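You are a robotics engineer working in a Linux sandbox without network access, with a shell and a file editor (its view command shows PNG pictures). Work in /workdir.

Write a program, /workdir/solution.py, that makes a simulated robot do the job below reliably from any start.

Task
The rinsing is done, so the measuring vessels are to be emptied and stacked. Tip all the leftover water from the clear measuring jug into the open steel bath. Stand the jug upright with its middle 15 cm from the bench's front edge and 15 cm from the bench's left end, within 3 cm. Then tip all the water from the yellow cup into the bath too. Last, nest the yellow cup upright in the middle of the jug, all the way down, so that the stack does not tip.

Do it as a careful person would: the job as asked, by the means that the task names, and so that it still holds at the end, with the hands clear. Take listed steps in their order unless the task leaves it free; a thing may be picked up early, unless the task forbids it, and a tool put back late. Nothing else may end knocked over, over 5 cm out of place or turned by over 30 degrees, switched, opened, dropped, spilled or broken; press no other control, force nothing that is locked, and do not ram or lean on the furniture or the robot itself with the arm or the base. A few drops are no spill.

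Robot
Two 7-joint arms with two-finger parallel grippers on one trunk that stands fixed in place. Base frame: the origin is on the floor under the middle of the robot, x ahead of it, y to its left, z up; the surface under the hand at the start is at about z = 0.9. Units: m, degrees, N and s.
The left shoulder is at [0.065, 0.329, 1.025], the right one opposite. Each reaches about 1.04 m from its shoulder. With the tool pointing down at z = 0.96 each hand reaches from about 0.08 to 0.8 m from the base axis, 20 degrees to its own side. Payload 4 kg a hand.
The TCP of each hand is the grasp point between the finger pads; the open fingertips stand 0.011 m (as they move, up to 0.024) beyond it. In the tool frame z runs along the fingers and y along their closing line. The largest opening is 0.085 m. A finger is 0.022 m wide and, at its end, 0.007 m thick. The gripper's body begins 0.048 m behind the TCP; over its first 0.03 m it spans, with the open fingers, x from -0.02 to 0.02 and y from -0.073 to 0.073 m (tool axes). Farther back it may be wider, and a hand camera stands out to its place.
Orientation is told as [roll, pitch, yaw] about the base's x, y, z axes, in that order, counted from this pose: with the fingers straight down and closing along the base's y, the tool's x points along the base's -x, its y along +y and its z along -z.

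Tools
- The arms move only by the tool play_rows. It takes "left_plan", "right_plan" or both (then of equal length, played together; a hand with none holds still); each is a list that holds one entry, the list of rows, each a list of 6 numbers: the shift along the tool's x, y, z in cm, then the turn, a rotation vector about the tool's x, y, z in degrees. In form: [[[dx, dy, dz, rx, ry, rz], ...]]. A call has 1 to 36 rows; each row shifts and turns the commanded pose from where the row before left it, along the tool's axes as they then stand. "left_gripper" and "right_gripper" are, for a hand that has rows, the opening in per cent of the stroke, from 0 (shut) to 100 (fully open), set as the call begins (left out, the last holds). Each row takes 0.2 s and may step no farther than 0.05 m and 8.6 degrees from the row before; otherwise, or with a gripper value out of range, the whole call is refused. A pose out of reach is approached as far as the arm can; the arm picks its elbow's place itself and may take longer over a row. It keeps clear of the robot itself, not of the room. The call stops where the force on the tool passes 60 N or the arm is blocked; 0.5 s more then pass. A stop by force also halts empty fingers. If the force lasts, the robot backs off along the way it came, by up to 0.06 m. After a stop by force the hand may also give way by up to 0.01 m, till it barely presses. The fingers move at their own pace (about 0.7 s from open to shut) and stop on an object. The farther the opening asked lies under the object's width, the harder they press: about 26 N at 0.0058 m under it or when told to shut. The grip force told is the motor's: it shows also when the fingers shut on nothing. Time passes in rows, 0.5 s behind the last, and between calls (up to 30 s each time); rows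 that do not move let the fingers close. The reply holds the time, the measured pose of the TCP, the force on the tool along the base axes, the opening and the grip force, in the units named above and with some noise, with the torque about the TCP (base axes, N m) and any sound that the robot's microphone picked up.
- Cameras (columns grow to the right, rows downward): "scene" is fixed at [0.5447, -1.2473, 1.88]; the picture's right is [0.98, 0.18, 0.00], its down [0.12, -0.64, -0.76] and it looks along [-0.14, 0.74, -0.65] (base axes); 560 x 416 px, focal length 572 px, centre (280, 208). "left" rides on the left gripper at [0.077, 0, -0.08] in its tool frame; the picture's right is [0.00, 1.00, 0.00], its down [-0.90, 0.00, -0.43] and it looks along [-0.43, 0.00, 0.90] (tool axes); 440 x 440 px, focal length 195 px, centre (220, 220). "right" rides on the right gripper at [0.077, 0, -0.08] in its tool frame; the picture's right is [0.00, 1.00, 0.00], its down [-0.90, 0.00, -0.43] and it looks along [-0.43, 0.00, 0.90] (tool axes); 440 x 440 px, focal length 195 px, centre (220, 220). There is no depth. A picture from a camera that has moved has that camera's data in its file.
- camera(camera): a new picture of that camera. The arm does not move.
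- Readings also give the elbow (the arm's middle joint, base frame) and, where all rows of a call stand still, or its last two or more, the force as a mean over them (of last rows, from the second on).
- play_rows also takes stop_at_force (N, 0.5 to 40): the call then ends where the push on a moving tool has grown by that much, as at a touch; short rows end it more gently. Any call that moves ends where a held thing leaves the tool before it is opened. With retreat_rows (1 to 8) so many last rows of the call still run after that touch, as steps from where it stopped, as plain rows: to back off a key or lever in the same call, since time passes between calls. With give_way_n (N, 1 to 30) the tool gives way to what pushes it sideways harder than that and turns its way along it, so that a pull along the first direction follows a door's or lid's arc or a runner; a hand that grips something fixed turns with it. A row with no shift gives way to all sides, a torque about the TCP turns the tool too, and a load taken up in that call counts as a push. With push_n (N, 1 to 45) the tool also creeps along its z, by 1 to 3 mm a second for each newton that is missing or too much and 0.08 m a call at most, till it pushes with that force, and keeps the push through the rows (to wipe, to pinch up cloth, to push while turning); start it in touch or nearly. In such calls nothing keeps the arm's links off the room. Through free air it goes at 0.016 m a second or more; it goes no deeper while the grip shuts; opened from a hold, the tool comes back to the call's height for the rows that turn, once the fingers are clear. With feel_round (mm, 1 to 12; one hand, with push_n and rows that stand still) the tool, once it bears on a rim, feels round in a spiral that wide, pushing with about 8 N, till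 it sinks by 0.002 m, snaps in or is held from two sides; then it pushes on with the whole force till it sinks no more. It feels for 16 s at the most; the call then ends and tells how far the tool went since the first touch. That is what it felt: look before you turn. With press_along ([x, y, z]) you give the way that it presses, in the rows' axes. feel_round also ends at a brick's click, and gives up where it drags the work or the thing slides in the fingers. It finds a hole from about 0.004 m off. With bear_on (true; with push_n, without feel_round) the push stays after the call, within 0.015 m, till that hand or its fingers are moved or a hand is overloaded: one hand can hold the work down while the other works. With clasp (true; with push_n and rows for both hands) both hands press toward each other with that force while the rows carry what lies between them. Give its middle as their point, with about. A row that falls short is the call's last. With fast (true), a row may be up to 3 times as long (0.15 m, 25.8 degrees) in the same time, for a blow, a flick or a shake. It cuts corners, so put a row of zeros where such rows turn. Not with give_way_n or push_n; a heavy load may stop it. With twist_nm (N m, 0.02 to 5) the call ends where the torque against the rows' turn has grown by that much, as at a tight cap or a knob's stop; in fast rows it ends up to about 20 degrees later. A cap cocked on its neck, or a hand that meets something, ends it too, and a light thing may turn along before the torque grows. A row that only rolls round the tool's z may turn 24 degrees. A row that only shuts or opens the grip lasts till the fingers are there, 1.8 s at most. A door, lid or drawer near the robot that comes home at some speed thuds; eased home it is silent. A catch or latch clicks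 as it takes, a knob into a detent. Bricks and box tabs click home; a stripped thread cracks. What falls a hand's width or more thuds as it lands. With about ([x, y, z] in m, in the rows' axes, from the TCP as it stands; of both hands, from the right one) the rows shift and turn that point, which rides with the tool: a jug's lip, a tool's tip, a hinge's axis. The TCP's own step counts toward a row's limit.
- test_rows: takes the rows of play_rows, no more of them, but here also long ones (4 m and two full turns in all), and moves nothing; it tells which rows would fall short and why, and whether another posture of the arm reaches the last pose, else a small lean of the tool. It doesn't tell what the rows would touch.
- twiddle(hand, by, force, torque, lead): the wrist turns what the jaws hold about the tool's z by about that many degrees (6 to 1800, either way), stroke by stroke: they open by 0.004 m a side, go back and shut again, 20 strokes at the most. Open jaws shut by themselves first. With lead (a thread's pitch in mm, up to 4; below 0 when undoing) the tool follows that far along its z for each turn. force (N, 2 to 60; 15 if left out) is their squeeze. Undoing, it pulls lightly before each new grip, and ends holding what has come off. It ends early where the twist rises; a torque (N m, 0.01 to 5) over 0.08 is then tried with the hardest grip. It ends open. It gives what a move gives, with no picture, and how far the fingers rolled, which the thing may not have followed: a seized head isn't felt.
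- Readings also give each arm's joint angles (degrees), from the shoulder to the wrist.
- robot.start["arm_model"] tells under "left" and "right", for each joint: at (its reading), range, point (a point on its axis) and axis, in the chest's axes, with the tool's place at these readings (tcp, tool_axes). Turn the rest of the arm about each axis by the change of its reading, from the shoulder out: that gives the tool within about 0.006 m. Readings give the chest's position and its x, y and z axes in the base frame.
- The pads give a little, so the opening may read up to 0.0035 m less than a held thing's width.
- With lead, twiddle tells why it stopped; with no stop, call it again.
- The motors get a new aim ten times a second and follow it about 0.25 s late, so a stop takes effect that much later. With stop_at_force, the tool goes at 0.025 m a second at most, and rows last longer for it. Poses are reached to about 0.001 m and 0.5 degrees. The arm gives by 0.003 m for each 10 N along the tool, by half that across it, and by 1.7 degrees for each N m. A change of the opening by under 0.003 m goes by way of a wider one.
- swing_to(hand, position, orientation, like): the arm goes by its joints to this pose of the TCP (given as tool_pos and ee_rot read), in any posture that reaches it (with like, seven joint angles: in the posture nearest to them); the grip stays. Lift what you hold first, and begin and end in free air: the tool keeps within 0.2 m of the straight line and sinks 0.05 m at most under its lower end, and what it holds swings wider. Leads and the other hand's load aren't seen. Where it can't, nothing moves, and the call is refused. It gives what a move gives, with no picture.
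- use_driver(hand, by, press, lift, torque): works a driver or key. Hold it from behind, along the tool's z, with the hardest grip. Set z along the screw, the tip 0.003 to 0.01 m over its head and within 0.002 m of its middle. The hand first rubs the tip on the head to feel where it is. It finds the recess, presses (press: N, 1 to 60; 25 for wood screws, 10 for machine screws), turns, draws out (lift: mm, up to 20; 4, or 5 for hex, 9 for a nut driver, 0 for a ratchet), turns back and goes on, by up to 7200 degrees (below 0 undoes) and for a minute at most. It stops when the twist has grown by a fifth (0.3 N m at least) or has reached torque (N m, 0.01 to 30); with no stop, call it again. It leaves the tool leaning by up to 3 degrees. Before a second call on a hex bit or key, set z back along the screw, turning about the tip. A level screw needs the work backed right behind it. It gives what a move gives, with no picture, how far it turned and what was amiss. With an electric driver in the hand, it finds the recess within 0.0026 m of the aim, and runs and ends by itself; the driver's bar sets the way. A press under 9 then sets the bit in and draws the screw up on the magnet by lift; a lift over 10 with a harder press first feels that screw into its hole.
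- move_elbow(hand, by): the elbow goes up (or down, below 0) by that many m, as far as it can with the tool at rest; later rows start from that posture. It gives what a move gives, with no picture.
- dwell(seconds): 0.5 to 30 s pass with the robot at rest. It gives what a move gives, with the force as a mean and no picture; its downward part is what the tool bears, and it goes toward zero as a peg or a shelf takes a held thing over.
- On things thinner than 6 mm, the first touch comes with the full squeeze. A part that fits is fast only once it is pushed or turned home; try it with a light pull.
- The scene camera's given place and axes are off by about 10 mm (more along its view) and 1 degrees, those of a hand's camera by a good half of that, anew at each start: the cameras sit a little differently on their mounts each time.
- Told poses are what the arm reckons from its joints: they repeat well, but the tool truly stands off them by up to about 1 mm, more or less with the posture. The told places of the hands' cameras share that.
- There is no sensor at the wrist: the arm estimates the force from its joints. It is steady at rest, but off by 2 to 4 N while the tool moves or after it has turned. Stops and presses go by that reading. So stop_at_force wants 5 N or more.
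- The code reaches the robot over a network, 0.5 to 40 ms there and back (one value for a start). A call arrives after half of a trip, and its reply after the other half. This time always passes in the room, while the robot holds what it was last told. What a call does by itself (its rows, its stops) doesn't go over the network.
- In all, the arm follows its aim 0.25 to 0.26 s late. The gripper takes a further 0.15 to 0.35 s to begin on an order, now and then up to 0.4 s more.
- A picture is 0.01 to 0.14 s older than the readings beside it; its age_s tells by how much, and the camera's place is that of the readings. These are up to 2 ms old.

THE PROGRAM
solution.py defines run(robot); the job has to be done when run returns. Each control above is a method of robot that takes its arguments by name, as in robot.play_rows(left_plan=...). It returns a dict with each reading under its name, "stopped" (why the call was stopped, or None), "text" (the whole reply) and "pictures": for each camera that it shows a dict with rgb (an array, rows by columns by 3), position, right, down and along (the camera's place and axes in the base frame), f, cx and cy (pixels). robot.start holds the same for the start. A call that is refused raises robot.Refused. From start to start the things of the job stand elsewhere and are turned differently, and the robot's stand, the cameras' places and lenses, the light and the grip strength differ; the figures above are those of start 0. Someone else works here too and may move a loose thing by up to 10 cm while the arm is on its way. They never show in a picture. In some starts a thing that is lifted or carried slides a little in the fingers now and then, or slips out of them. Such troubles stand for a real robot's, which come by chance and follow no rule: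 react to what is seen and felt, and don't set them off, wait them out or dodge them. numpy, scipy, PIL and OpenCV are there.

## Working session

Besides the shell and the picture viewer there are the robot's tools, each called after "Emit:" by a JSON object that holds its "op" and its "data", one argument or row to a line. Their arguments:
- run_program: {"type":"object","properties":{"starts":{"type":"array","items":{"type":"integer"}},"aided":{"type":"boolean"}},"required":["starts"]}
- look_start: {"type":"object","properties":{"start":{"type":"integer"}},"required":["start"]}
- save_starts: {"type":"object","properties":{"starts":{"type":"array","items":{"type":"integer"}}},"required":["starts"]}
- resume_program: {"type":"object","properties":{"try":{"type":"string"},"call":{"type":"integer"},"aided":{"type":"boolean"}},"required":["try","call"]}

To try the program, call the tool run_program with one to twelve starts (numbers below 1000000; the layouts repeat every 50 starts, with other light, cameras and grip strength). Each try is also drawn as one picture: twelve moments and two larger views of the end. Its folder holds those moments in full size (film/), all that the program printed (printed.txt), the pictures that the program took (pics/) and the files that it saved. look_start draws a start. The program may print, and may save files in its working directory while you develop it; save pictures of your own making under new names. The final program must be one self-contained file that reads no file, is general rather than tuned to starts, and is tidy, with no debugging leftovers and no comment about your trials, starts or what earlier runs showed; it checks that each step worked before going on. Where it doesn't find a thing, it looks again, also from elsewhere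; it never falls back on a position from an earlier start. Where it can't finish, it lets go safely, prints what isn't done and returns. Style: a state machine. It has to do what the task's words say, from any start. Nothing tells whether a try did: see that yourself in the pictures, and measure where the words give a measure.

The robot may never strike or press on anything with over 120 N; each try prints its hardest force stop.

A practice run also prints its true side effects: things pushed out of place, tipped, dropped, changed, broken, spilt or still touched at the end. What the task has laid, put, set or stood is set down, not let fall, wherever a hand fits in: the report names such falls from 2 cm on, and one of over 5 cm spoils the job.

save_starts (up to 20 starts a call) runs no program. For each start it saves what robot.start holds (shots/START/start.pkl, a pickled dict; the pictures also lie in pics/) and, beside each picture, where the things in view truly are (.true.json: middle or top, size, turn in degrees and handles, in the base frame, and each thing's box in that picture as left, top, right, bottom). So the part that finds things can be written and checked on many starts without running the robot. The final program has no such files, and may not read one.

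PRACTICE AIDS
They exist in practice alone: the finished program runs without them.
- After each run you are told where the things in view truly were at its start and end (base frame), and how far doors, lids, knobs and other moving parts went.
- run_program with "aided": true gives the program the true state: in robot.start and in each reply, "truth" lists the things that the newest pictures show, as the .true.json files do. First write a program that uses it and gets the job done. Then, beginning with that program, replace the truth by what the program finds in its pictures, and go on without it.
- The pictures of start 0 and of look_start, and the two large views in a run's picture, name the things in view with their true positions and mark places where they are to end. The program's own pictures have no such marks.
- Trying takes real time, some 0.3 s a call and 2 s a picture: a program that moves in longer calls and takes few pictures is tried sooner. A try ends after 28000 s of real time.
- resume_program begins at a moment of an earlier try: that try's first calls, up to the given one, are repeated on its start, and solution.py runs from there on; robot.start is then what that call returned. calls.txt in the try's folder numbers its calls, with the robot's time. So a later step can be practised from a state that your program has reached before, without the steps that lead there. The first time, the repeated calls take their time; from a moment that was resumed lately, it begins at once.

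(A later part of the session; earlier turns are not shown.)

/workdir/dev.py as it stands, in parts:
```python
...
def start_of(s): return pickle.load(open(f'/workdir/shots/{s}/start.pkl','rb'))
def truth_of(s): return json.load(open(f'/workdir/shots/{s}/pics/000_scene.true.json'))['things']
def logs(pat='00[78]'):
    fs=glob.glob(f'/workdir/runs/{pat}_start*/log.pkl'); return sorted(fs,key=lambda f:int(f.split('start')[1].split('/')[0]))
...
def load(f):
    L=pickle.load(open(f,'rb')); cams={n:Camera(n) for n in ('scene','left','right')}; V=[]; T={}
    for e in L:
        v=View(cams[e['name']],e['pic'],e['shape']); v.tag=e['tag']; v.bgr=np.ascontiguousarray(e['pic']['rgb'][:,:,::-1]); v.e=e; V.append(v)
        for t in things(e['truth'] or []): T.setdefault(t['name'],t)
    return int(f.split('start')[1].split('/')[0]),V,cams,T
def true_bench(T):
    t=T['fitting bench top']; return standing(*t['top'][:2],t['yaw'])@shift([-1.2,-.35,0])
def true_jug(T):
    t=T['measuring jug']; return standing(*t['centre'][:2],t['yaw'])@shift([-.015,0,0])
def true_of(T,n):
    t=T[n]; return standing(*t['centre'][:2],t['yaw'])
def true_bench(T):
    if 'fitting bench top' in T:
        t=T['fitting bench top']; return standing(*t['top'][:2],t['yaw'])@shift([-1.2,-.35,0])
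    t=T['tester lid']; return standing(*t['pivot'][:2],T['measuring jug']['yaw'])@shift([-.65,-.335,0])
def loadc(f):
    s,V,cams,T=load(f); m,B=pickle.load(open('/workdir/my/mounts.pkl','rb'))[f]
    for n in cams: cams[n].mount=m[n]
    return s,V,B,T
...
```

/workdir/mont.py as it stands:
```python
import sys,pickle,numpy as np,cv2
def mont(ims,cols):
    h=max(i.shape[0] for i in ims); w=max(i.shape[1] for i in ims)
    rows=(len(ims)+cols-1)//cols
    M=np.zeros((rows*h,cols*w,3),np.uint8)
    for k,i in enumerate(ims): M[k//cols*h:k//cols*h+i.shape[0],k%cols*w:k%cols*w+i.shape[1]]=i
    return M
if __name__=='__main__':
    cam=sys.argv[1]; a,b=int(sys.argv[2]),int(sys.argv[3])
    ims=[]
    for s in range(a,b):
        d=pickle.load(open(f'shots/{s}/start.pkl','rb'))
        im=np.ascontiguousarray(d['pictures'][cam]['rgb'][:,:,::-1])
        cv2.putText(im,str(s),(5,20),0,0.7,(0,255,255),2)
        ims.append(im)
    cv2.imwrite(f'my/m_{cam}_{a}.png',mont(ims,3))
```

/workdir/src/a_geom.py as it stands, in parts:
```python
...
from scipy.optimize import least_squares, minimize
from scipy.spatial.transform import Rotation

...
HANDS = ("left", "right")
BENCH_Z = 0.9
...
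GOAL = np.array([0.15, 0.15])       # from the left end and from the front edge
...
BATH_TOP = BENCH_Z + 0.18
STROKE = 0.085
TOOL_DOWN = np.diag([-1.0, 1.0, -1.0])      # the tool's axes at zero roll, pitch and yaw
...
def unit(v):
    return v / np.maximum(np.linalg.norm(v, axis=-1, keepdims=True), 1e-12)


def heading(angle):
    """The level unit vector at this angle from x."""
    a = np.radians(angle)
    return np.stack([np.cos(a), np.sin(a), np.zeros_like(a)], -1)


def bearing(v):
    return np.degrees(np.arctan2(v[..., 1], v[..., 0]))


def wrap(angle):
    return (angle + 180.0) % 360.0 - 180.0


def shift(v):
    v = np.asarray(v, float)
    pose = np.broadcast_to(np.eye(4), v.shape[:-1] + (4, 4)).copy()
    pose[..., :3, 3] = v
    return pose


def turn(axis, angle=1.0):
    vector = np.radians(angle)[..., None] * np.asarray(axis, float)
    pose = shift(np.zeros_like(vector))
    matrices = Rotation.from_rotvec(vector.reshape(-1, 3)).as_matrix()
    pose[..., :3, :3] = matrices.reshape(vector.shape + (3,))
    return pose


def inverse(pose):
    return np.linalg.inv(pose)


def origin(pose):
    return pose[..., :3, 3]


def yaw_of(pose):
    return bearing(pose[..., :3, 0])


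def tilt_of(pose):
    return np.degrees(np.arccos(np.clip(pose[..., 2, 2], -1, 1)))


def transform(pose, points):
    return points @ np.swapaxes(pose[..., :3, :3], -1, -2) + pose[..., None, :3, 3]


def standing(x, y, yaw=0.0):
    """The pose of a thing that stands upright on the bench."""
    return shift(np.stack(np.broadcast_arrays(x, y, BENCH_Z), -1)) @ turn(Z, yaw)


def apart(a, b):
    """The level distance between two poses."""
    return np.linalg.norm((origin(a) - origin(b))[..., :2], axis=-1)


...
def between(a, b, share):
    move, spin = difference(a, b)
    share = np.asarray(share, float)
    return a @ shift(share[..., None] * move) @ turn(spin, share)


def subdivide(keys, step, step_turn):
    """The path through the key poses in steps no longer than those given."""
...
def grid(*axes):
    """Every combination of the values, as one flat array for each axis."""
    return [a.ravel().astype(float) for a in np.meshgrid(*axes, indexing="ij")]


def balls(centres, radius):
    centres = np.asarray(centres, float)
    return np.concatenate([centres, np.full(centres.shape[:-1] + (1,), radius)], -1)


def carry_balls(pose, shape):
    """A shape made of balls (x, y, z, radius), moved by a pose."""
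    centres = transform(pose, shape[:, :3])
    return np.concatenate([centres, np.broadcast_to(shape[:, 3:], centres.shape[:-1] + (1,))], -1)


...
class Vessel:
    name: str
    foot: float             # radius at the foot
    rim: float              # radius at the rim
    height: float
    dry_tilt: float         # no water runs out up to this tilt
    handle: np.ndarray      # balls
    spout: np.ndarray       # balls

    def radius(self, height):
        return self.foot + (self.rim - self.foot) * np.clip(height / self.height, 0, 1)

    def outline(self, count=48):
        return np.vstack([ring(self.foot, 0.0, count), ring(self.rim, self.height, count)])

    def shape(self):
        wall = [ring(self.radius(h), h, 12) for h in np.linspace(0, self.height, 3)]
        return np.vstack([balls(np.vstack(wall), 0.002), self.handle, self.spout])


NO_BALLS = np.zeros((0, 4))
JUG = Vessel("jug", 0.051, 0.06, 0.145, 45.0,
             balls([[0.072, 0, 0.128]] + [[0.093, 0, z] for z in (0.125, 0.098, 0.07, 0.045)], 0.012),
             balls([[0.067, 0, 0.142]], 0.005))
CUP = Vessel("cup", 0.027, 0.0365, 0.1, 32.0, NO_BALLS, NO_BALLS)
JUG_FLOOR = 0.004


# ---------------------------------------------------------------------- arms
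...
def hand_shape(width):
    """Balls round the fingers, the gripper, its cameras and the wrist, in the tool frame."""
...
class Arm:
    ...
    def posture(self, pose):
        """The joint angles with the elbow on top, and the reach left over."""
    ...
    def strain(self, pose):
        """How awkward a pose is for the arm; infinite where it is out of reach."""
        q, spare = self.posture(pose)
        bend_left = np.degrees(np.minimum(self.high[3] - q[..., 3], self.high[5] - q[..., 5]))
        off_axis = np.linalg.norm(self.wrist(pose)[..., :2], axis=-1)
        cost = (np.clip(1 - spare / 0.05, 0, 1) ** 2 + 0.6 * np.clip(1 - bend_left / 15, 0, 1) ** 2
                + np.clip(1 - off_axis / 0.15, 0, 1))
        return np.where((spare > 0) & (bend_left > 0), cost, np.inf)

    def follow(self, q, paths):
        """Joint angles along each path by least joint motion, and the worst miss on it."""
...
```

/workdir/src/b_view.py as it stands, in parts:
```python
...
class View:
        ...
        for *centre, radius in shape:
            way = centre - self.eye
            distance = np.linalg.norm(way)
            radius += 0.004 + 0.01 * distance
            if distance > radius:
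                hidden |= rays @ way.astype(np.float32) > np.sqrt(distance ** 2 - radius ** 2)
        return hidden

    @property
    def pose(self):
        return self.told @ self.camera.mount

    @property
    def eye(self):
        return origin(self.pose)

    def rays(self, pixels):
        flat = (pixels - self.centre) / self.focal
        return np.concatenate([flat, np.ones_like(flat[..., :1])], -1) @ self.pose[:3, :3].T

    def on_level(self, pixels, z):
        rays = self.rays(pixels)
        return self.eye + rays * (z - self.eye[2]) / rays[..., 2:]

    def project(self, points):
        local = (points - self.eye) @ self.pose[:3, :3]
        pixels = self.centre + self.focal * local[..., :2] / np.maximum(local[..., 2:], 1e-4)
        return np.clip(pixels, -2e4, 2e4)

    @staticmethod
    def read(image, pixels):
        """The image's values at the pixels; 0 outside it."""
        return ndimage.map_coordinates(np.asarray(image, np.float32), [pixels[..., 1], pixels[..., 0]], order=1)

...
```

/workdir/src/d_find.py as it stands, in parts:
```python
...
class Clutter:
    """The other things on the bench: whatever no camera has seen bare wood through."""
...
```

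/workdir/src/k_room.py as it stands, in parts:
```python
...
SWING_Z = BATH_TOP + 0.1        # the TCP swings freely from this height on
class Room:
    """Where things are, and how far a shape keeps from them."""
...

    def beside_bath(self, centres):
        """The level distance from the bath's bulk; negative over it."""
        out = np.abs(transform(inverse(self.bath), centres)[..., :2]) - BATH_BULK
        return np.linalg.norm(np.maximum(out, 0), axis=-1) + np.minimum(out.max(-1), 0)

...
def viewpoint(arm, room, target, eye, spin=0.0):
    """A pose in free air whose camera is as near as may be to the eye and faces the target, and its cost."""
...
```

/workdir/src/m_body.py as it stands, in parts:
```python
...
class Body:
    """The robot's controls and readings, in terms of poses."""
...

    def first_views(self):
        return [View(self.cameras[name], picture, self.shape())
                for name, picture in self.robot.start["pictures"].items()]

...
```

View /workdir/start0/pics/000_scene.png

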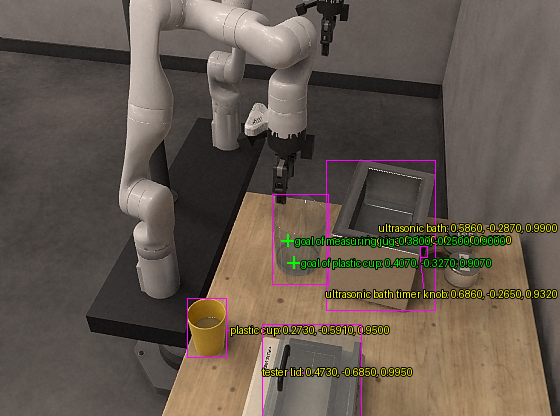

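```bash
cd /workdir && python -c "
from dev import *
for t in truth_of(23): print(t)
d=start_of(23); print([k for k in d]); print(d['arm_model']['left']['range'])
for s in range(40):
    T={t['name']:t for t in truth_of(s)}
    try:
        B=true_bench(T)
    except Exception as e: print(s,'no bench',list(T)); continue
    iB=inverse(B)
    f=lambda p: (iB@p)[:2,3].round(2)
    out=[s,'yaw',round(float(yaw_of(B))),'robot',f(np.eye(4))]
    for n in ('measuring jug','plastic cup','ultrasonic bath'):
        if n in T: out+=[n.split()[1],f(true_jug(T) if 'jug' in n else true_of(T,n)),round(float(wrap(T[n]['yaw']-yaw_of(B))))]
    print(*out)
"
```

```text
{'name': 'measuring jug', 'centre': [0.476, 0.099, 0.972], 'size': [0.173, 0.12, 0.145], 'yaw': -45.0, 'tilt': 0, 'foot_top_z': [0.9, 1.045], 'handles': [[0.533, 0.042, 0.98]], 'box': [299, 181, 356, 274]}
{'name': 'ultrasonic bath', 'centre': [0.699, 0.142, 0.99], 'size': [0.27, 0.176, 0.18], 'yaw': -32.0, 'tilt': 0, 'foot_top_z': [0.9, 1.08], 'box': [356, 197, 514, 371]}
{'name': 'plastic cup', 'centre': [0.602, -0.206, 0.95], 'size': [0.074, 0.072, 0.1], 'yaw': -2.0, 'tilt': 0, 'foot_top_z': [0.9, 1.0], 'box': [221, 326, 265, 389]}
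{'name': 'sealant tin', 'centre': [0.695, 0.412, 0.925], 'size': [0.07, 0.07, 0.05], 'yaw': -45.0, 'tilt': 0, 'foot_top_z': [0.9, 0.95], 'box': [473, 221, 509, 257]}
{'name': 'sealant tin', 'centre': [0.766, 0.342, 0.925], 'size': [0.07, 0.07, 0.05], 'yaw': -45.0, 'tilt': 0, 'foot_top_z': [0.9, 0.95], 'box': [486, 253, 521, 292]}
['stopped', 'text', 'time_s', 'left_tool_pos', 'left_ee_rot', 'left_force', 'left_wrist_torque', 'left_width', 'left_grasp_force', 'left_joint angles', 'left_elbow', 'right_tool_pos', 'right_ee_rot', 'right_force', 'right_wrist_torque', 'right_width', 'right_grasp_force', 'right_joint angles', 'right_elbow', 'chest position', 'chest axes', 'pictures', 'arm_model']
[[-175.0, 175.0], [-126.0, 126.0], [-175.0, 175.0], [2.0, 145.0], [-175.0, 175.0], [-117.0, 117.0], [-175.0, 175.0]]
0 yaw -90 robot [-0.1  -0.23] jug [0.23 0.18] 0 cup [0.49 0.04] -171 bath [0.19 0.36] 173
1 no bench ['measuring jug', 'ultrasonic bath', 'plastic cup', 'ultrasonic bath power button', 'sealant tin', 'ultrasonic bath timer knob']
2 no bench ['measuring jug', 'ultrasonic bath', 'plastic cup', 'sealant tin']
3 no bench ['measuring jug', 'ultrasonic bath', 'plastic cup', 'sealant tin']
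4 yaw -45 robot [-0.1  -0.23] jug [0.34 0.05] 0 cup [0.44 0.19] -128 bath [0.23 0.4 ] -15
5 no bench ['measuring jug', 'ultrasonic bath', 'plastic cup', 'sealant tin']
6 no bench ['measuring jug', 'ultrasonic bath', 'plastic cup']
7 no bench ['measuring jug', 'ultrasonic bath', 'plastic cup', 'sealant tin']
8 no bench ['measuring jug', 'ultrasonic bath', 'plastic cup', 'sealant tin']
9 no bench ['measuring jug', 'ultrasonic bath', 'plastic cup', 'ultrasonic bath timer knob', 'sealant tin']
10 no bench ['measuring jug', 'ultrasonic bath', 'plastic cup']
11 no bench ['measuring jug', 'ultrasonic bath', 'plastic cup']
12 yaw -45 robot [-0.05 -0.28] jug [0.28 0.11] 0 cup [0.56 0.08] -143 bath [0.38 0.38] 83
13 no bench ['measuring jug', 'ultrasonic bath', 'plastic cup', 'sealant tin']
14 yaw -45 robot [-0.1  -0.28] jug [0.18 0.14] 0 cup [0.37 0.2 ] -53 bath [0.33 0.4 ] -10
15 no bench ['measuring jug', 'ultrasonic bath', 'plastic cup', 'sealant tin']
16 no bench ['measuring jug', 'ultrasonic bath', 'plastic cup', 'ultrasonic bath power button', 'ultrasonic bath timer knob']
17 yaw -45 robot [-0.1  -0.23] jug [0.14 0.11] 0 cup [0.72 0.09] 32 bath [0.25 0.35] 175
18 no bench ['measuring jug', 'ultrasonic bath', 'plastic cup', 'sealant tin']
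19 no bench ['measuring jug', 'ultrasonic bath', 'plastic cup', 'sealant tin']
20 yaw -45 robot [-0.1  -0.28] jug [0.39 0.14] 0 cup [0.45 0.28] -58 bath [0.15 0.42] -169
21 no bench ['measuring jug', 'ultrasonic bath', 'plastic cup', 'sealant tin', 'ultrasonic bath power button', 'ultrasonic bath timer knob']
22 yaw -45 robot [-0.05 -0.23] jug [0.16 0.18] 0 cup [0.66 0.11] 30 bath [0.16 0.4 ] -177
23 no bench ['measuring jug', 'ultrasonic bath', 'plastic cup', 'sealant tin']
24 no bench ['measuring jug', 'ultrasonic bath', 'plastic cup', 'sealant tin']
25 no bench ['measuring jug', 'ultrasonic bath', 'plastic cup']
26 yaw -90 robot [ 0.3  -0.33] jug [0.14 0.19] 0 cup [0.52 0.11] -153 bath [0.37 0.37] 101
27 no bench ['measuring jug', 'ultrasonic bath', 'plastic cup', 'sealant tin']
28 no bench ['measuring jug', 'ultrasonic bath', 'plastic cup', 'sealant tin']
29 no bench ['measuring jug', 'ultrasonic bath', 'plastic cup', 'sealant tin']
30 no bench ['measuring jug', 'ultrasonic bath', 'plastic cup', 'sealant tin']
31 no bench ['measuring jug', 'ultrasonic bath', 'plastic cup', 'ultrasonic bath timer knob', 'sealant tin']
32 no bench ['measuring jug', 'ultrasonic bath', 'plastic cup']
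33 yaw 0 robot [-0.15 -0.23] jug [0.37 0.08] 0 cup [0.45 0.29] 57 bath [0.12 0.37] 167
34 no bench ['measuring jug', 'ultrasonic bath', 'plastic cup', 'ultrasonic bath timer knob', 'sealant tin', 'ultrasonic bath power button']
35 yaw -45 robot [-0.05 -0.23] jug [0.27 0.18] 0 cup [0.68 0.06] 14 bath [0.37 0.43] -122
36 no bench ['measuring jug', 'ultrasonic bath', 'plastic cup', 'ultrasonic bath timer knob', 'sealant tin']
37 yaw -90 robot [-0.05 -0.23] jug [0.06 0.14] 0 cup [0.68 0.08] 54 bath [0.35 0.43] -154
38 no bench ['measuring jug', 'ultrasonic bath', 'plastic cup', 'sealant tin']
39 no bench ['measuring jug', 'ultrasonic bath', 'plastic cup', 'sealant tin', 'ultrasonic bath timer knob']
```

```bash
cd /workdir && cat lay.py | head -40; python -c "
from dev import *
for s in range(40):
    L=[t for c in ('scene','left','right') for t in json.load(open(f'/workdir/shots/{s}/pics/000_{c}.true.json'))['things']]
    T={t['name']:t for t in L}
    tins=sorted({tuple(t['centre']) for t in L if t['name']=='sealant tin'})
    try: B=true_bench(T); print(s,'ok',transform(inverse(B),np.array(tins).reshape(-1,3))[:,:2].round(3).tolist())
    except Exception as e: print(s,len(tins),[n for n in T if 'bath' not in n])
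s,V,B,T=loadc(logs()[1])
for n,t in T.items(): print(n,{k:v for k,v in t.items() if k not in ('box','name')})
print(true_bench(T))
"
```

```text
import json,numpy as np,cv2
from mont import mont
ims=[]
def px(p): return (int(200-p[1]*200),int(250-p[0]*200))
for s in range(40):
    L=json.load(open(f'shots/{s}/pics/000_scene.true.json'))['things']
    T={t['name']:t for t in L}
    j,b,c=T['measuring jug'],T['ultrasonic bath'],T['plastic cup']
    d=lambda t,y: np.hypot(t['centre'][0]-.06,t['centre'][1]-y)
    print(s,'jug L %.2f R %.2f | bath L %.2f R %.2f | cup L %.2f R %.2f'%(d(j,.33),d(j,-.33),d(b,.33),d(b,-.33),d(c,.33),d(c,-.33)))
0 ok []
1 2 ['measuring jug', 'plastic cup', 'sealant tin']
2 1 ['measuring jug', 'plastic cup', 'sealant tin']
3 1 ['measuring jug', 'plastic cup', 'sealant tin']
4 ok [[0.032, 0.58], [0.132, 0.58]]
5 1 ['measuring jug', 'plastic cup', 'sealant tin']
6 0 ['measuring jug', 'plastic cup']
7 2 ['measuring jug', 'plastic cup', 'sealant tin']
8 1 ['measuring jug', 'plastic cup', 'sealant tin']
9 2 ['measuring jug', 'plastic cup', 'sealant tin']
10 0 ['measuring jug', 'plastic cup']
11 0 ['measuring jug', 'plastic cup']
12 ok [[0.059, 0.58]]
13 2 ['measuring jug', 'plastic cup', 'sealant tin']
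14 ok [[0.057, 0.58]]
15 1 ['measuring jug', 'plastic cup', 'sealant tin']
16 0 ['measuring jug', 'plastic cup']
17 ok [[0.1, 0.544], [0.2, 0.544]]
18 2 ['measuring jug', 'plastic cup', 'sealant tin']
19 1 ['measuring jug', 'plastic cup', 'sealant tin']
20 ok [[0.029, 0.58]]
21 1 ['measuring jug', 'plastic cup', 'sealant tin']
22 ok [[0.219, 0.58]]
23 2 ['measuring jug', 'plastic cup', 'sealant tin']
24 1 ['measuring jug', 'plastic cup', 'sealant tin']
25 0 ['measuring jug', 'plastic cup']
26 ok []
27 2 ['measuring jug', 'plastic cup', 'sealant tin']
28 1 ['measuring jug', 'plastic cup', 'sealant tin']
29 1 ['measuring jug', 'plastic cup', 'sealant tin']
30 2 ['measuring jug', 'plastic cup', 'sealant tin']
31 2 ['measuring jug', 'plastic cup', 'sealant tin']
32 0 ['measuring jug', 'plastic cup']
33 ok []
34 1 ['measuring jug', 'plastic cup', 'sealant tin']
35 ok [[0.044, 0.58], [0.144, 0.58]]
36 1 ['measuring jug', 'plastic cup', 'sealant tin']
37 ok []
38 2 ['measuring jug', 'plastic cup', 'sealant tin']
39 2 ['measuring jug', 'plastic cup', 'sealant tin']
measuring jug {'centre': [0.406, 0.011, 0.972], 'size': [0.173, 0.12, 0.145], 'yaw': -45.0, 'tilt': 0, 'foot_top_z': [0.9, 1.045], 'handles': [[0.463, -0.046, 0.98]]}
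ultrasonic bath {'centre': [0.871, 0.101, 0.99], 'size': [0.27, 0.176, 0.18], 'yaw': 149.0, 'tilt': 0, 'foot_top_z': [0.9, 1.08]}
plastic cup {'centre': [0.807, -0.409, 0.95], 'size': [0.074, 0.072, 0.1], 'yaw': -106.0, 'tilt': 0, 'foot_top_z': [0.9, 1.0]}
sealant tin {'centre': [0.708, 0.438, 0.925], 'size': [0.07, 0.07, 0.05], 'yaw': -45.0, 'tilt': 0, 'foot_top_z': [0.9, 0.95]}
fitting bench top {'top': [1.365, -0.544, 0.9], 'size': [2.388, 0.688], 'yaw': -45.0}
tester lid {'centre': [0.855, -0.185, 0.995], 'handles': [[0.831, -0.209, 1.03]], 'moves': 'turns', 'axis': [-0.71, 0.71, 0.0], 'pivot': [0.965, -0.166, 0.998], 'now': -0.0, 'shut_open': [0.0, 100.0]}
green test button {'centre': [0.907, -0.316, 0.959], 'handles': [[0.907, -0.316, 0.963]], 'moves': 'slides', 'axis': [0.0, 0.0, -1.0], 'now': -0.0, 'shut_open': [0.0, 0.004]}
tester power switch {'centre': [0.972, -0.301, 0.974], 'handles': [[0.984, -0.289, 0.976]], 'moves': 'turns', 'axis': [0.0, 0.0, 1.0], 'pivot': [0.959, -0.314, 0.95], 'now': 0.0, 'shut_open': [0.0, 90.0]}
[[ 0.7071  0.7071  0.      0.269 ]
 [-0.7071  0.7071  0.      0.057 ]
 [ 0.      0.      1.      0.9   ]
 [ 0.      0.      0.      1.    ]]
```

```bash
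cd /workdir && python - <<'EOF'
import re
p='src/a_geom.py'; s=open(p).read()
s=s.replace('''    dry_tilt: float         # no water runs out up to this tilt
''','''    dry_tilt: float         # no water runs out up to this tilt
    alike: np.ndarray       # the turns about its axis that leave it as it is
''')
s=s.replace('JUG = Vessel("jug", 0.051, 0.06, 0.145, 45.0,','JUG = Vessel("jug", 0.051, 0.06, 0.145, 52.0, turn(Z, [0.0]),')
s=s.replace('CUP = Vessel("cup", 0.027, 0.0365, 0.1, 32.0, NO_BALLS, NO_BALLS)','CUP = Vessel("cup", 0.027, 0.0365, 0.1, 32.0, turn(Z, np.arange(0.0, 360.0, 12.0)), NO_BALLS, NO_BALLS)')
s=s.replace('from scipy.spatial.transform','from scipy.spatial.distance import cdist\nfrom scipy.spatial.transform')
s=s.replace('''                + np.clip(1 - off_axis / 0.15, 0, 1))''','''                + np.clip(1 - off_axis / 0.15, 0, 1) + 0.5 * np.clip(1 - np.degrees(np.abs(q[..., 5])) / 20, 0, 1)
                + 0.02 * (q[..., 4] ** 2 + q[..., 6] ** 2))''')
open(p,'w').write(s)
EOF
cat > src/n_plan.py <<'EOF'


# --------------------------------------------------------------------- holds

POUR_TILT = 110.0
LIFT = 0.03                     # a carry begins and ends this far over the bench
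NEST_CLEAR = 0.022              # the fingers are clear of the jug till the cup is this near its floor


@dataclass(frozen=True, eq=False)
class Hold:
    """A way to hold a vessel."""
    hand: str
    vessel: Vessel
    grasp: np.ndarray       # the tool's pose in the vessel's frame
    opening: float          # of the fingers, before and after
    width: float            # of the fingers, while they hold
    lips: tuple = ()        # the places round the rim where water can run out past the fingers

    def rise(self):
        """How far the open hand has to go up to be over the rim."""
        hand = carry_balls(self.grasp, hand_shape(self.opening))
        return self.vessel.height + 0.012 - (hand[:, 2] - hand[:, 3]).min()


def slanted(toward, slant):
    """The tool with its fingers leaning from straight down toward a heading, and its camera on top."""
    return turn(Z, toward) @ turn(Y, -slant) @ turn(X, 180.0)


def rim_pinches():
    for hand, angle, side, way, slant in product(HANDS, (45, 70, 95, 120), (-1, 1), (-90, 90), (0, 20, 40)):
        depth = 0.022 - slant / 4000
        grasp = turn(Z, side * angle) @ shift([0.058, 0, JUG.height - depth]) @ turn(Y, 4.0) @ slanted(way, slant)
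        lips = tuple(lip for lip in (180, -side * 125, -side * 95, -side * 65) if abs(wrap(lip - side * angle)) > 80)
        yield Hold(hand, JUG, grasp, 0.04, 0.0078, lips)


def side_grips():
    for hand, slant in product(HANDS, (25, 40, 52, 65)):
        grasp = shift(0.074 * Z) @ slanted(0.0, slant) @ shift(-0.005 * Z)
        yield Hold(hand, CUP, grasp, STROKE, 0.0718, (-75, -60, 60, 75))


def top_grips():
    for hand in HANDS:
        yield Hold(hand, CUP, shift(0.107 * Z) @ slanted(0.0, 0.0), STROKE, 0.0729)


def set_downs(places):
    return shift([LIFT * Z, 0 * Z]) @ places[:, None]


def squeeze(gap, comfortable, least):
    """The cost of a narrow gap."""
    return np.where(gap > least, np.clip(1 - gap / comfortable, 0, None) ** 2, np.inf)


class Planner:
    """Chooses holds and paths.

    A use (pours, stands, nests, or what rests_for returns) tells for a hold
    the runs of vessel poses that would do, and what each costs in itself.
    """

    def __init__(self, body, room):
        self.body = body
        self.room = room

    def pours(self, hold):
        vessel = hold.vessel
        progress = np.linspace(0, 1, 5)
        shape = np.vstack([vessel.shape(), carry_balls(hold.grasp, hand_shape(hold.width))])
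        aim, swerve, along, across = grid(range(0, 360, 15), (-40, 0, 40), (-0.055, 0, 0.055), (-0.012, 0, 0.012))
        spots = transform(self.room.bath, np.stack([along, across, np.full_like(aim, BATH_TOP - BENCH_Z)], -1))
        streams = shift(spots)[:, None] @ turn(Z, aim[:, None] + swerve[:, None] * progress) @ shift(-0.01 * X)
        runs, costs = [], []
        for lip in hold.lips:
            by_spout = lip == 180
            edge = turn(Z, lip) @ shift([vessel.rim + 0.006 * by_spout, 0, vessel.height])
            tipped = turn(Y, vessel.dry_tilt + (POUR_TILT - vessel.dry_tilt) * progress) @ inverse(edge)
            moved = carry_balls(tipped, shape)
            fall = 0.022 - (moved[..., 2] - moved[..., 3]).min(-1)
            runs.append(streams @ shift(fall[:, None] * Z) @ tipped)
            costs.append(0.6 * (not by_spout) + 8 * fall[2:].max() + 0.003 * np.abs(swerve)
                         + 4 * np.abs(along) + 25 * np.abs(across))
        return np.concatenate(runs), np.concatenate(costs)

    def stands(self, _):
        places = self.room.goal @ turn(Z, np.arange(0.0, 360.0, 10.0)) @ shift(-JUG_MIDDLE)
        return set_downs(places), np.zeros(len(places))

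    def nests(self, hold):
        floor = shift(origin(self.room.places[JUG]) + JUG_FLOOR * Z)
        outward = unit(origin(floor) - self.body.arms[hold.hand].shoulder)
        heights = np.array([JUG.height + 0.014, 0.09, NEST_CLEAR + 0.02])
        leans = np.array([0.0, 7.0, 14.0])
        leaning = shift(heights[:, None] * Z) @ turn(np.cross(outward, Z), leans[:, None] * [1, 0.5, 0])
        runs = floor @ leaning[:, None] @ CUP.alike[:, None]
        return runs.reshape(-1, len(heights), 4, 4), np.repeat(leans / 40, len(CUP.alike))

    def rests_for(self, holds, use):
        """Set-downs on free spots from which one of the holds can take the vessel on to the use."""
        vessel = holds[0].vessel
        spots, cost = self.room.free_spots(vessel)
        cost += np.min([self.pick_cost(hold, spots[:, None] @ vessel.alike).min(1) + self.least_cost(hold, use)
                        for hold in holds], 0)
        return self.rests(spots, cost)

    @staticmethod
    def rests(spots, cost):
        places = (spots[:, None] @ CUP.alike).reshape(-1, 4, 4)
        return lambda _: (set_downs(places), np.repeat(cost, len(CUP.alike)))

    def cost(self, hold, tools, loaded, ignore=()):
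        """How awkward and how tight each tool pose is; infinite where it cannot be had."""
        arm = self.body.arms[hold.hand]
        cost = arm.strain(tools)
        within = np.isfinite(cost)
        if within.any():
            tools, ignore = tools[within], (hold.vessel, *ignore)
            shape = np.concatenate([carry_balls(tools, hand_shape(hold.opening)),
                                    arm.links(arm.posture(tools)[0])], -2)
            gap = (shape[..., 2] - shape[..., 3]).min(-1) - BENCH_Z
            if loaded:
                shape = np.concatenate([shape, carry_balls(tools @ inverse(hold.grasp), hold.vessel.shape())], -2)
            cost[within] += (3 * squeeze(np.minimum(gap, self.room.gap(shape, ignore)), 0.03, 0.0)
                             + 2 * squeeze(self.room.clutter.gap(shape), 0.025, -0.015)
                             + squeeze(self.body.gap_from_idle(hold.hand, shape), 0.08, 0.01))
        return cost

    def pick_cost(self, hold, places):
        tools = shift([hold.rise() * Z, 0 * Z]) @ (places @ hold.grasp)[..., None, :, :]
        return self.cost(hold, tools, False).max(-1)

    def options(self, hold, use):
        """The use's runs that can be had, as tool poses, the cheapest first; and their costs."""
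        runs, cost = use(hold)
        tools = runs @ hold.grasp
        likely = np.argsort(cost + self.body.arms[hold.hand].strain(tools).max(1))[:1000 // runs.shape[1] ** 2 * 2]
        ignore = (JUG,) if use == self.nests else ()
        cost = cost[likely] + self.cost(hold, tools[likely], True, ignore).max(1)
        order = np.argsort(cost)[:np.isfinite(cost).sum()]
        return tools[likely[order]], cost[order]

    def least_cost(self, hold, use):
        return self.options(hold, use)[1].min(initial=np.inf)

    def eased(self, hand, tool, height, draw, lean):
        """The tool's pose raised to a height, and drawn and leant back toward the shoulder."""
        outward = heading(bearing(origin(tool) - self.body.arms[hand].shoulder))
        place = origin(tool) + np.maximum(height - tool[2, 3], 0)[:, None] * Z - draw[:, None] * outward
        return shift(place) @ turn(np.cross(outward, Z), lean) @ shift(-origin(tool)) @ tool

    def best_path(self, hold, paths, cost, loaded):
        """Of some paths, each a few key poses, the best one; None if all are blocked."""
        share = np.linspace(0, 1, 9)[1:, None]
        tools = np.concatenate([between(paths[:, k], paths[:, k + 1], share) for k in range(paths.shape[1] - 1)])
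        along = self.cost(hold, tools, loaded)
        cost = cost + along.max(0) + 2 * along.mean(0)
        if loaded:
            cost[tilt_of(tools @ inverse(hold.grasp)).max(0) > hold.vessel.dry_tilt + 2] = np.inf
        return paths[cost.argmin()] if np.isfinite(cost.min()) else None

    def hover(self, hold, tool):
        """A pose in free air to which the empty hand can go straight from this one, or None."""
        draw, lean = grid((0, 0.05, 0.1, 0.16), (0, 12, 25))
        ends = self.eased(hold.hand, tool, np.full_like(draw, SWING_Z), draw, lean)
        path = self.best_path(hold, np.stack(np.broadcast_arrays(tool, ends), 1), 2 * draw + lean / 100, False)
        return None if path is None else path[-1]

    def route(self, hold, start, end):
        """The key poses that carry the vessel from one tool pose to another, or None."""
        rise, draw, lean = grid((0, 0.04, 0.08, 0.12, 0.15, 0.18), (0, 0.05, 0.1, 0.16, 0.24), (0, 14))
        height = min(start[2, 3], end[2, 3]) + rise
        paths, costs = [], []
        for first, last in ((1, 1), (1, 0), (0, 1)):
            paths.append(np.stack(np.broadcast_arrays(
                start, self.eased(hold.hand, start, height, first * draw, first * lean),
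                self.eased(hold.hand, end, height, last * draw, last * lean), end), 1))
            costs.append(rise + (first + last) * (draw + lean / 100))
        path = self.best_path(hold, np.concatenate(paths), np.concatenate(costs), True)
        return None if path is None else path[1:]

    def rehearse(self, hold, q, keys):
        """The joint angles after the arm has run through the key poses; None if it would not get through."""
        arm = self.body.arms[hold.hand]
        trail, miss = arm.follow(q[None], subdivide(keys, 0.025, 6.0)[None])
        links = arm.links(trail[0])
        clear = self.room.gap(links, (hold.vessel,)).min() > 0 and (links[..., 2] - links[..., 3]).min() > BENCH_Z + 0.02
        return trail[0, -1] if clear and miss[0] < 0.003 else None

    def carries(self, hold, use, q, start, tries=8):
        """Routes to a run of the use, each with that run and the joint angles after it has been run both ways."""
        runs = self.options(hold, use)[0]
        for index in np.unique(np.geomspace(1, max(len(runs), 1), tries).astype(int))[:len(runs)]:
            run = runs[index - 1]
            route = self.route(hold, start, run[0])
            if route is not None:
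                after = self.rehearse(hold, q, [start, *route, *run, *run[::-1]])
                if after is not None:
                    yield route, run, after

    def choose(self, holds, uses, tries=25):
        """The best hold that serves all uses in turn, the vessel's place to go with it and the hover; or None."""
        ranked = []
        for hold in holds:
            places = self.room.places[hold.vessel] @ hold.vessel.alike
            cost = self.pick_cost(hold, places)
            for use in reversed(uses):
                if np.isfinite(cost).any():
                    cost += self.least_cost(hold, use)
            ranked += [(cost[k], hold, places[k]) for k in np.argsort(cost)[:4] if np.isfinite(cost[k])]
        DEBUG.update(ranked=len(ranked))
        for n, (c, hold, place) in enumerate(sorted(ranked, key=lambda entry: entry[0])[:tries]):
            hover = self.hover(hold, shift(hold.rise() * Z) @ place @ hold.grasp)
            if hover is not None and self._serves(hold, place, hover, uses):
                DEBUG.update(n=n, cost=c)
                return hold, place, hover
        return None

    def _serves(self, hold, place, hover, uses):
        tool = place @ hold.grasp
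        start = shift(LIFT * Z) @ tool
        q = self.rehearse(hold, self.body.arms[hold.hand].posture(hover)[0],
                          [hover, shift(hold.rise() * Z) @ tool, tool, start])
        for use in uses:
            carry = None if q is None else next(self.carries(hold, use, q, start, 4), None)
            if carry is None:
                return False
            start, q = carry[1][0], carry[2]
        return True
EOF
python - <<'EOF'
p='/workdir/src/k_room.py'; s=open(p).read()
s=s.replace('''    def beside_bath(''','''    @property
    def goal(self):
        return self.bench @ shift([*GOAL, 0])

    def free_spots(self, vessel):
        """Places away from the goal where the vessel could stand, and how tight each is."""
        along, inward = grid(np.arange(0.08, 0.8, 0.035), np.arange(vessel.rim + 0.035, 0.5, 0.035))
        spots = self.bench @ shift(np.stack([along, inward, 0 * along], -1))
        shape = carry_balls(spots, vessel.shape())
        gap = np.minimum(self.gap(shape, (vessel,)), self.clutter.gap(shape))
        free = (gap > 0.02) & ((apart(spots, self.goal) > 0.14) | (vessel is JUG))
        cost = np.clip(1 - gap / 0.06, 0, 1) + np.clip(1 - inward / 0.12, 0, 1) + apart(spots, self.goal)
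        return spots[free], cost[free]

    def beside_bath(''',1)
open(p,'w').write(s)
p='/workdir/src/a_geom.py'; s=open(p).read()
s=s.replace('''JUG_FLOOR = 0.004
''','''JUG_FLOOR = 0.004
JUG_MIDDLE = np.array([0.0075, 0.0, 0.0])   # between its axis and the middle of its whole length
''')
s=s.replace("balls([[0.067, 0, 0.142]], 0.005)","balls([[-0.067, 0, 0.142]], 0.005)")
open(p,'w').write(s)
p='/workdir/src/m_body.py'; s=open(p).read()
s=s.replace('''    def first_views(''','''    def gap_from_idle(self, hand, shape):
        """The least distance of each set of balls from the other arm."""
        idle = self.shape([other for other in HANDS if other != hand])
        gaps = cdist(shape[..., :3].reshape(-1, 3), idle[:, :3]) - idle[:, 3]
        return (gaps.min(1).reshape(shape.shape[:-1]) - shape[..., 3]).min(-1)

    def first_views(''',1)
open(p,'w').write(s)
EOF
cat > t_plan.py <<'EOF'
from dev import *
class FR:
    def __init__(s,d): s.start=d
def setup(s):
    d=start_of(s); body=Body(FR(d)); L=truth_of(s); T={t['name']:t for t in L}
    try: B=true_bench(T)
    except KeyError: B=standing(0,0,-45)@shift([.08,.25,0])
    for f in logs():
        if f.endswith(f'start{s}/log.pkl'): B=pickle.load(open('/workdir/my/mounts.pkl','rb'))[f][1]
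    room=Room(B); room.bath=true_of(T,'ultrasonic bath'); room.places={JUG:true_jug(T),CUP:true_of(T,'plastic cup')}
    cl=Clutter(B); loc=transform(inverse(B),cl.floor); H=.135*((np.abs(loc[...,0]-.65)<.135)&(np.abs(loc[...,1]-.25)<.095))
    solid=cl.levels[:,None,None]<H; cl.distance=.01*(ndimage.distance_transform_edt(~solid)-ndimage.distance_transform_edt(solid)); room.clutter=cl
    body.readings=dict(d)
    for h in HANDS:
        a=body.arms[h]; p=viewpoint(a,room,origin(B@shift([.3,.3,0])),a.shoulder+PR*heading(PA*np.sign(a.shoulder[1]))+0.4*Z)[0]
        body.readings.update({h+'_tool_pos':origin(p),h+'_ee_rot':Rotation.from_matrix(p[:3,:3]@TOOL_DOWN).as_euler('xyz',degrees=True),h+'_joint angles':np.degrees(a.posture(p)[0])})
    return body,room,Planner(body,room)
PR,PA=.42,35
def show(r):
    if r is None: return 'NONE(%d)'%DEBUG['ranked']
    h=r[0]; return '%s a%4.0f s%2.0f c%.1f n%d/%d'%(h.hand[0],bearing(origin(h.grasp)),180-tilt_of(h.grasp),DEBUG['cost'],DEBUG['n'],DEBUG['ranked'])
def end(P,r,use): 
    p=P.options(r[0],use)[0][0][-1]@inverse(r[0].grasp); P.room.places[r[0].vessel]=p; return origin(inverse(P.room.bench)@p)[:2].round(2)
if __name__=='__main__':
  for s in eval(sys.argv[1]):
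    body,room,P=setup(s); t=time.time(); out=['%2d'%s]
    r=P.choose(list(rim_pinches()),[P.pours,P.stands]); out+=['J',show(r),'%.0fs'%(time.time()-t)]
    if r: end(P,r,P.stands)
    else: room.places[JUG]=room.goal
    rest=P.rests_for(list(top_grips()),P.nests)
    r=P.choose(list(side_grips()),[P.pours,rest])
    if r is None:
        rl=P.rests_for(list(side_grips()),P.pours); r=P.choose(list(side_grips()),[rl]); out+=['| relay',show(r)]
        if r: out+=[end(P,r,rl)]; r=P.choose(list(side_grips()),[P.pours,rest])
    out+=['| C',show(r)]
    if r: out+=[end(P,r,rest),'| N',show(P.choose(list(top_grips()),[P.nests]))]
    print(*out,'%.0fs'%(time.time()-t),flush=True)
EOF
OMP_NUM_THREADS=1 python t_plan.py '[0,2,5,23]'
```

```text
 0 J r a -70 s20 c0.7 n1/31 2s | C r a 180 s52 c1.9 n0/20 [0.32 0.14] | N r a   0 s 0 c0.0 n0/4 4s
 2 J l a  45 s20 c1.5 n0/45 2s | C r a 180 s65 c2.2 n0/4 [0.08 0.28] | N l a   0 s 0 c0.1 n0/4 3s
 5 J l a -45 s40 c1.7 n0/15 1s | C l a 180 s65 c2.0 n0/8 [0.29 0.25] | N l a   0 s 0 c0.0 n0/4 3s
23 J l a -45 s 4 c0.9 n0/49 2s | C l a 180 s40 c1.9 n0/28 [0.08 0.32] | N l a   0 s 0 c0.1 n0/4 3s
```

```bash
cd /workdir && export OMP_NUM_THREADS=1; (python t_plan.py 'range(0,20)' > my/p1.txt & python t_plan.py 'range(20,40)' > my/p2.txt; wait); cat my/p1.txt my/p2.txt
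```

```text
 0 J r a -70 s20 c0.7 n1/31 2s | C r a 180 s52 c1.9 n0/20 [0.32 0.14] | N r a   0 s 0 c0.0 n0/4 4s
 1 J l a -45 s 4 c1.1 n0/60 2s | C l a 180 s52 c1.9 n0/24 [0.12 0.32] | N l a   0 s 0 c0.0 n0/4 4s
 2 J l a  45 s20 c1.5 n0/45 2s | C r a 180 s65 c2.2 n0/4 [0.08 0.28] | N l a   0 s 0 c0.1 n0/4 3s
 3 J l a -45 s20 c1.3 n0/54 2s | C r a 180 s65 c2.0 n0/10 [0.32 0.14] | N l a   0 s 0 c0.0 n0/8 3s
 4 J l a  95 s40 c1.2 n0/46 2s | C l a 180 s40 c2.1 n0/28 [0.36 0.14] | N r a   0 s 0 c0.2 n0/4 3s
 5 J l a -45 s40 c1.7 n0/15 2s | C l a 180 s65 c2.0 n0/8 [0.29 0.25] | N l a   0 s 0 c0.0 n0/4 3s
 6 J l a -45 s40 c1.8 n0/18 2s | C l a 180 s65 c2.1 n0/8 [0.15 0.32] | N l a   0 s 0 c0.2 n0/4 3s
 7 J l a -45 s 4 c0.8 n0/55 2s | C r a 180 s65 c1.9 n0/13 [0.32 0.18] | N l a   0 s 0 c0.0 n0/8 3s
 8 J l a -45 s 4 c0.8 n0/45 2s | C r a 180 s65 c2.0 n0/13 [0.29 0.21] | N l a   0 s 0 c0.0 n0/4 3s
 9 J l a -45 s 4 c0.9 n0/75 3s | C l a 180 s52 c1.8 n0/20 [0.12 0.32] | N l a   0 s 0 c0.0 n0/4 4s
10 J l a -45 s40 c1.9 n0/14 1s | C l a 180 s65 c2.4 n0/8 [0.15 0.32] | N l a   0 s 0 c0.2 n0/4 3s
11 J l a -45 s20 c1.5 n0/28 2s | C l a 180 s65 c1.9 n0/12 [0.29 0.25] | N l a   0 s 0 c0.0 n0/4 3s
12 J l a -45 s 4 c1.1 n0/50 2s | C l a 180 s52 c1.8 n0/24 [0.15 0.32] | N l a   0 s 0 c0.0 n0/4 4s
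13 J l a -45 s20 c1.2 n0/49 2s | C l a 180 s52 c1.9 n0/24 [0.15 0.32] | N l a   0 s 0 c0.0 n0/4 4s
14 J l a  45 s 4 c1.1 n0/47 2s | C l a 180 s40 c1.9 n0/24 [0.08 0.28] | N l a   0 s 0 c0.0 n0/4 3s
15 J l a -45 s20 c1.6 n0/21 2s | C l a 180 s65 c1.9 n0/12 [0.29 0.25] | N l a   0 s 0 c0.0 n0/4 4s
16 J l a -45 s40 c1.2 n0/5 1s | C l a 180 s52 c2.4 n0/28 [0.32 0.11] | N l a   0 s 0 c0.2 n0/8 2s
17 J l a -45 s 4 c0.8 n0/79 2s | C r a 180 s52 c2.0 n0/12 [0.33 0.14] | N l a   0 s 0 c0.2 n0/8 4s
18 J l a -70 s40 c1.7 n0/20 1s | C l a 180 s65 c1.9 n0/12 [0.26 0.28] | N l a   0 s 0 c0.0 n0/4 3s
19 J l a -45 s 4 c1.1 n0/38 2s | C l a 180 s40 c1.8 n0/24 [0.12 0.32] | N l a   0 s 0 c0.0 n0/4 3s
20 J l a -95 s20 c1.2 n0/23 1s | C l a 180 s52 c2.2 n0/24 [0.33 0.11] | N l a   0 s 0 c0.2 n0/8 3s
21 J l a -45 s20 c1.3 n0/39 2s | C l a 180 s52 c1.9 n0/16 [0.29 0.25] | N l a   0 s 0 c0.0 n0/4 3s
22 J l a  45 s20 c0.7 n0/49 2s | C r a 180 s65 c1.9 n0/13 [0.32 0.18] | N l a   0 s 0 c0.0 n0/8 3s
23 J l a -45 s 4 c0.9 n0/49 2s | C l a 180 s40 c1.9 n0/28 [0.08 0.32] | N l a   0 s 0 c0.1 n0/4 3s
24 J l a -45 s40 c1.8 n0/15 2s | C l a 180 s65 c2.0 n0/8 [0.29 0.25] | N l a   0 s 0 c0.0 n0/4 4s
25 J l a -45 s20 c1.5 n0/35 2s | C l a 180 s65 c1.9 n0/16 [0.29 0.25] | N l a   0 s 0 c0.0 n0/4 3s
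26 J r a -95 s20 c1.0 n0/63 2s | C l a 180 s52 c1.9 n0/32 [0.11 0.32] | N l a   0 s 0 c0.0 n0/4 4s
27 J l a -70 s 4 c1.1 n0/45 2s | C l a 180 s40 c1.9 n0/20 [0.15 0.32] | N l a   0 s 0 c0.0 n0/4 4s
28 J l a 120 s40 c1.3 n0/23 1s | C r a 180 s52 c2.1 n0/12 [0.08 0.39] | N l a   0 s 0 c0.1 n0/4 2s
29 J l a -70 s20 c1.7 n0/26 2s | C l a 180 s65 c1.9 n0/12 [0.26 0.28] | N l a   0 s 0 c0.0 n0/4 3s
30 J l a -95 s40 c1.6 n0/22 1s | C r a 180 s65 c3.0 n0/4 [0.15 0.35] | N l a   0 s 0 c0.0 n0/4 3s
31 J l a -70 s20 c1.2 n0/53 2s | C r a 180 s52 c2.2 n0/12 [0.36 0.14] | N r a   0 s 0 c0.3 n0/4 3s
32 J l a -45 s40 c2.1 n0/8 2s | C l a 180 s65 c2.1 n0/7 [0.19 0.32] | N l a   0 s 0 c0.0 n0/4 3s
33 J l a  45 s 4 c0.9 n0/38 2s | C l a 180 s52 c1.9 n0/16 [0.33 0.14] | N l a   0 s 0 c0.0 n0/4 3s
34 J l a -95 s40 c1.2 n0/28 1s | C r a 180 s65 c2.0 n0/8 [0.32 0.11] | N l a   0 s 0 c0.0 n0/8 3s
35 J l a -45 s 4 c1.1 n0/40 2s | C l a 180 s65 c1.9 n0/20 [0.12 0.32] | N l a   0 s 0 c0.0 n0/4 3s
36 J l a -45 s 4 c0.8 n0/42 2s | C l a 180 s52 c1.8 n0/24 [0.29 0.25] | N l a   0 s 0 c0.0 n0/4 3s
37 J r a  70 s20 c0.7 n0/55 2s | C r a 180 s52 c1.9 n0/16 [0.08 0.32] | N r a   0 s 0 c0.0 n0/4 3s
38 J l a -45 s 4 c0.9 n0/38 2s | C r a 180 s65 c1.9 n0/17 [0.32 0.14] | N l a   0 s 0 c0.0 n0/8 3s
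39 J l a -95 s 4 c1.2 n0/64 2s | C l a 180 s52 c1.8 n0/28 [0.15 0.32] | N l a   0 s 0 c0.0 n0/4 4s
```

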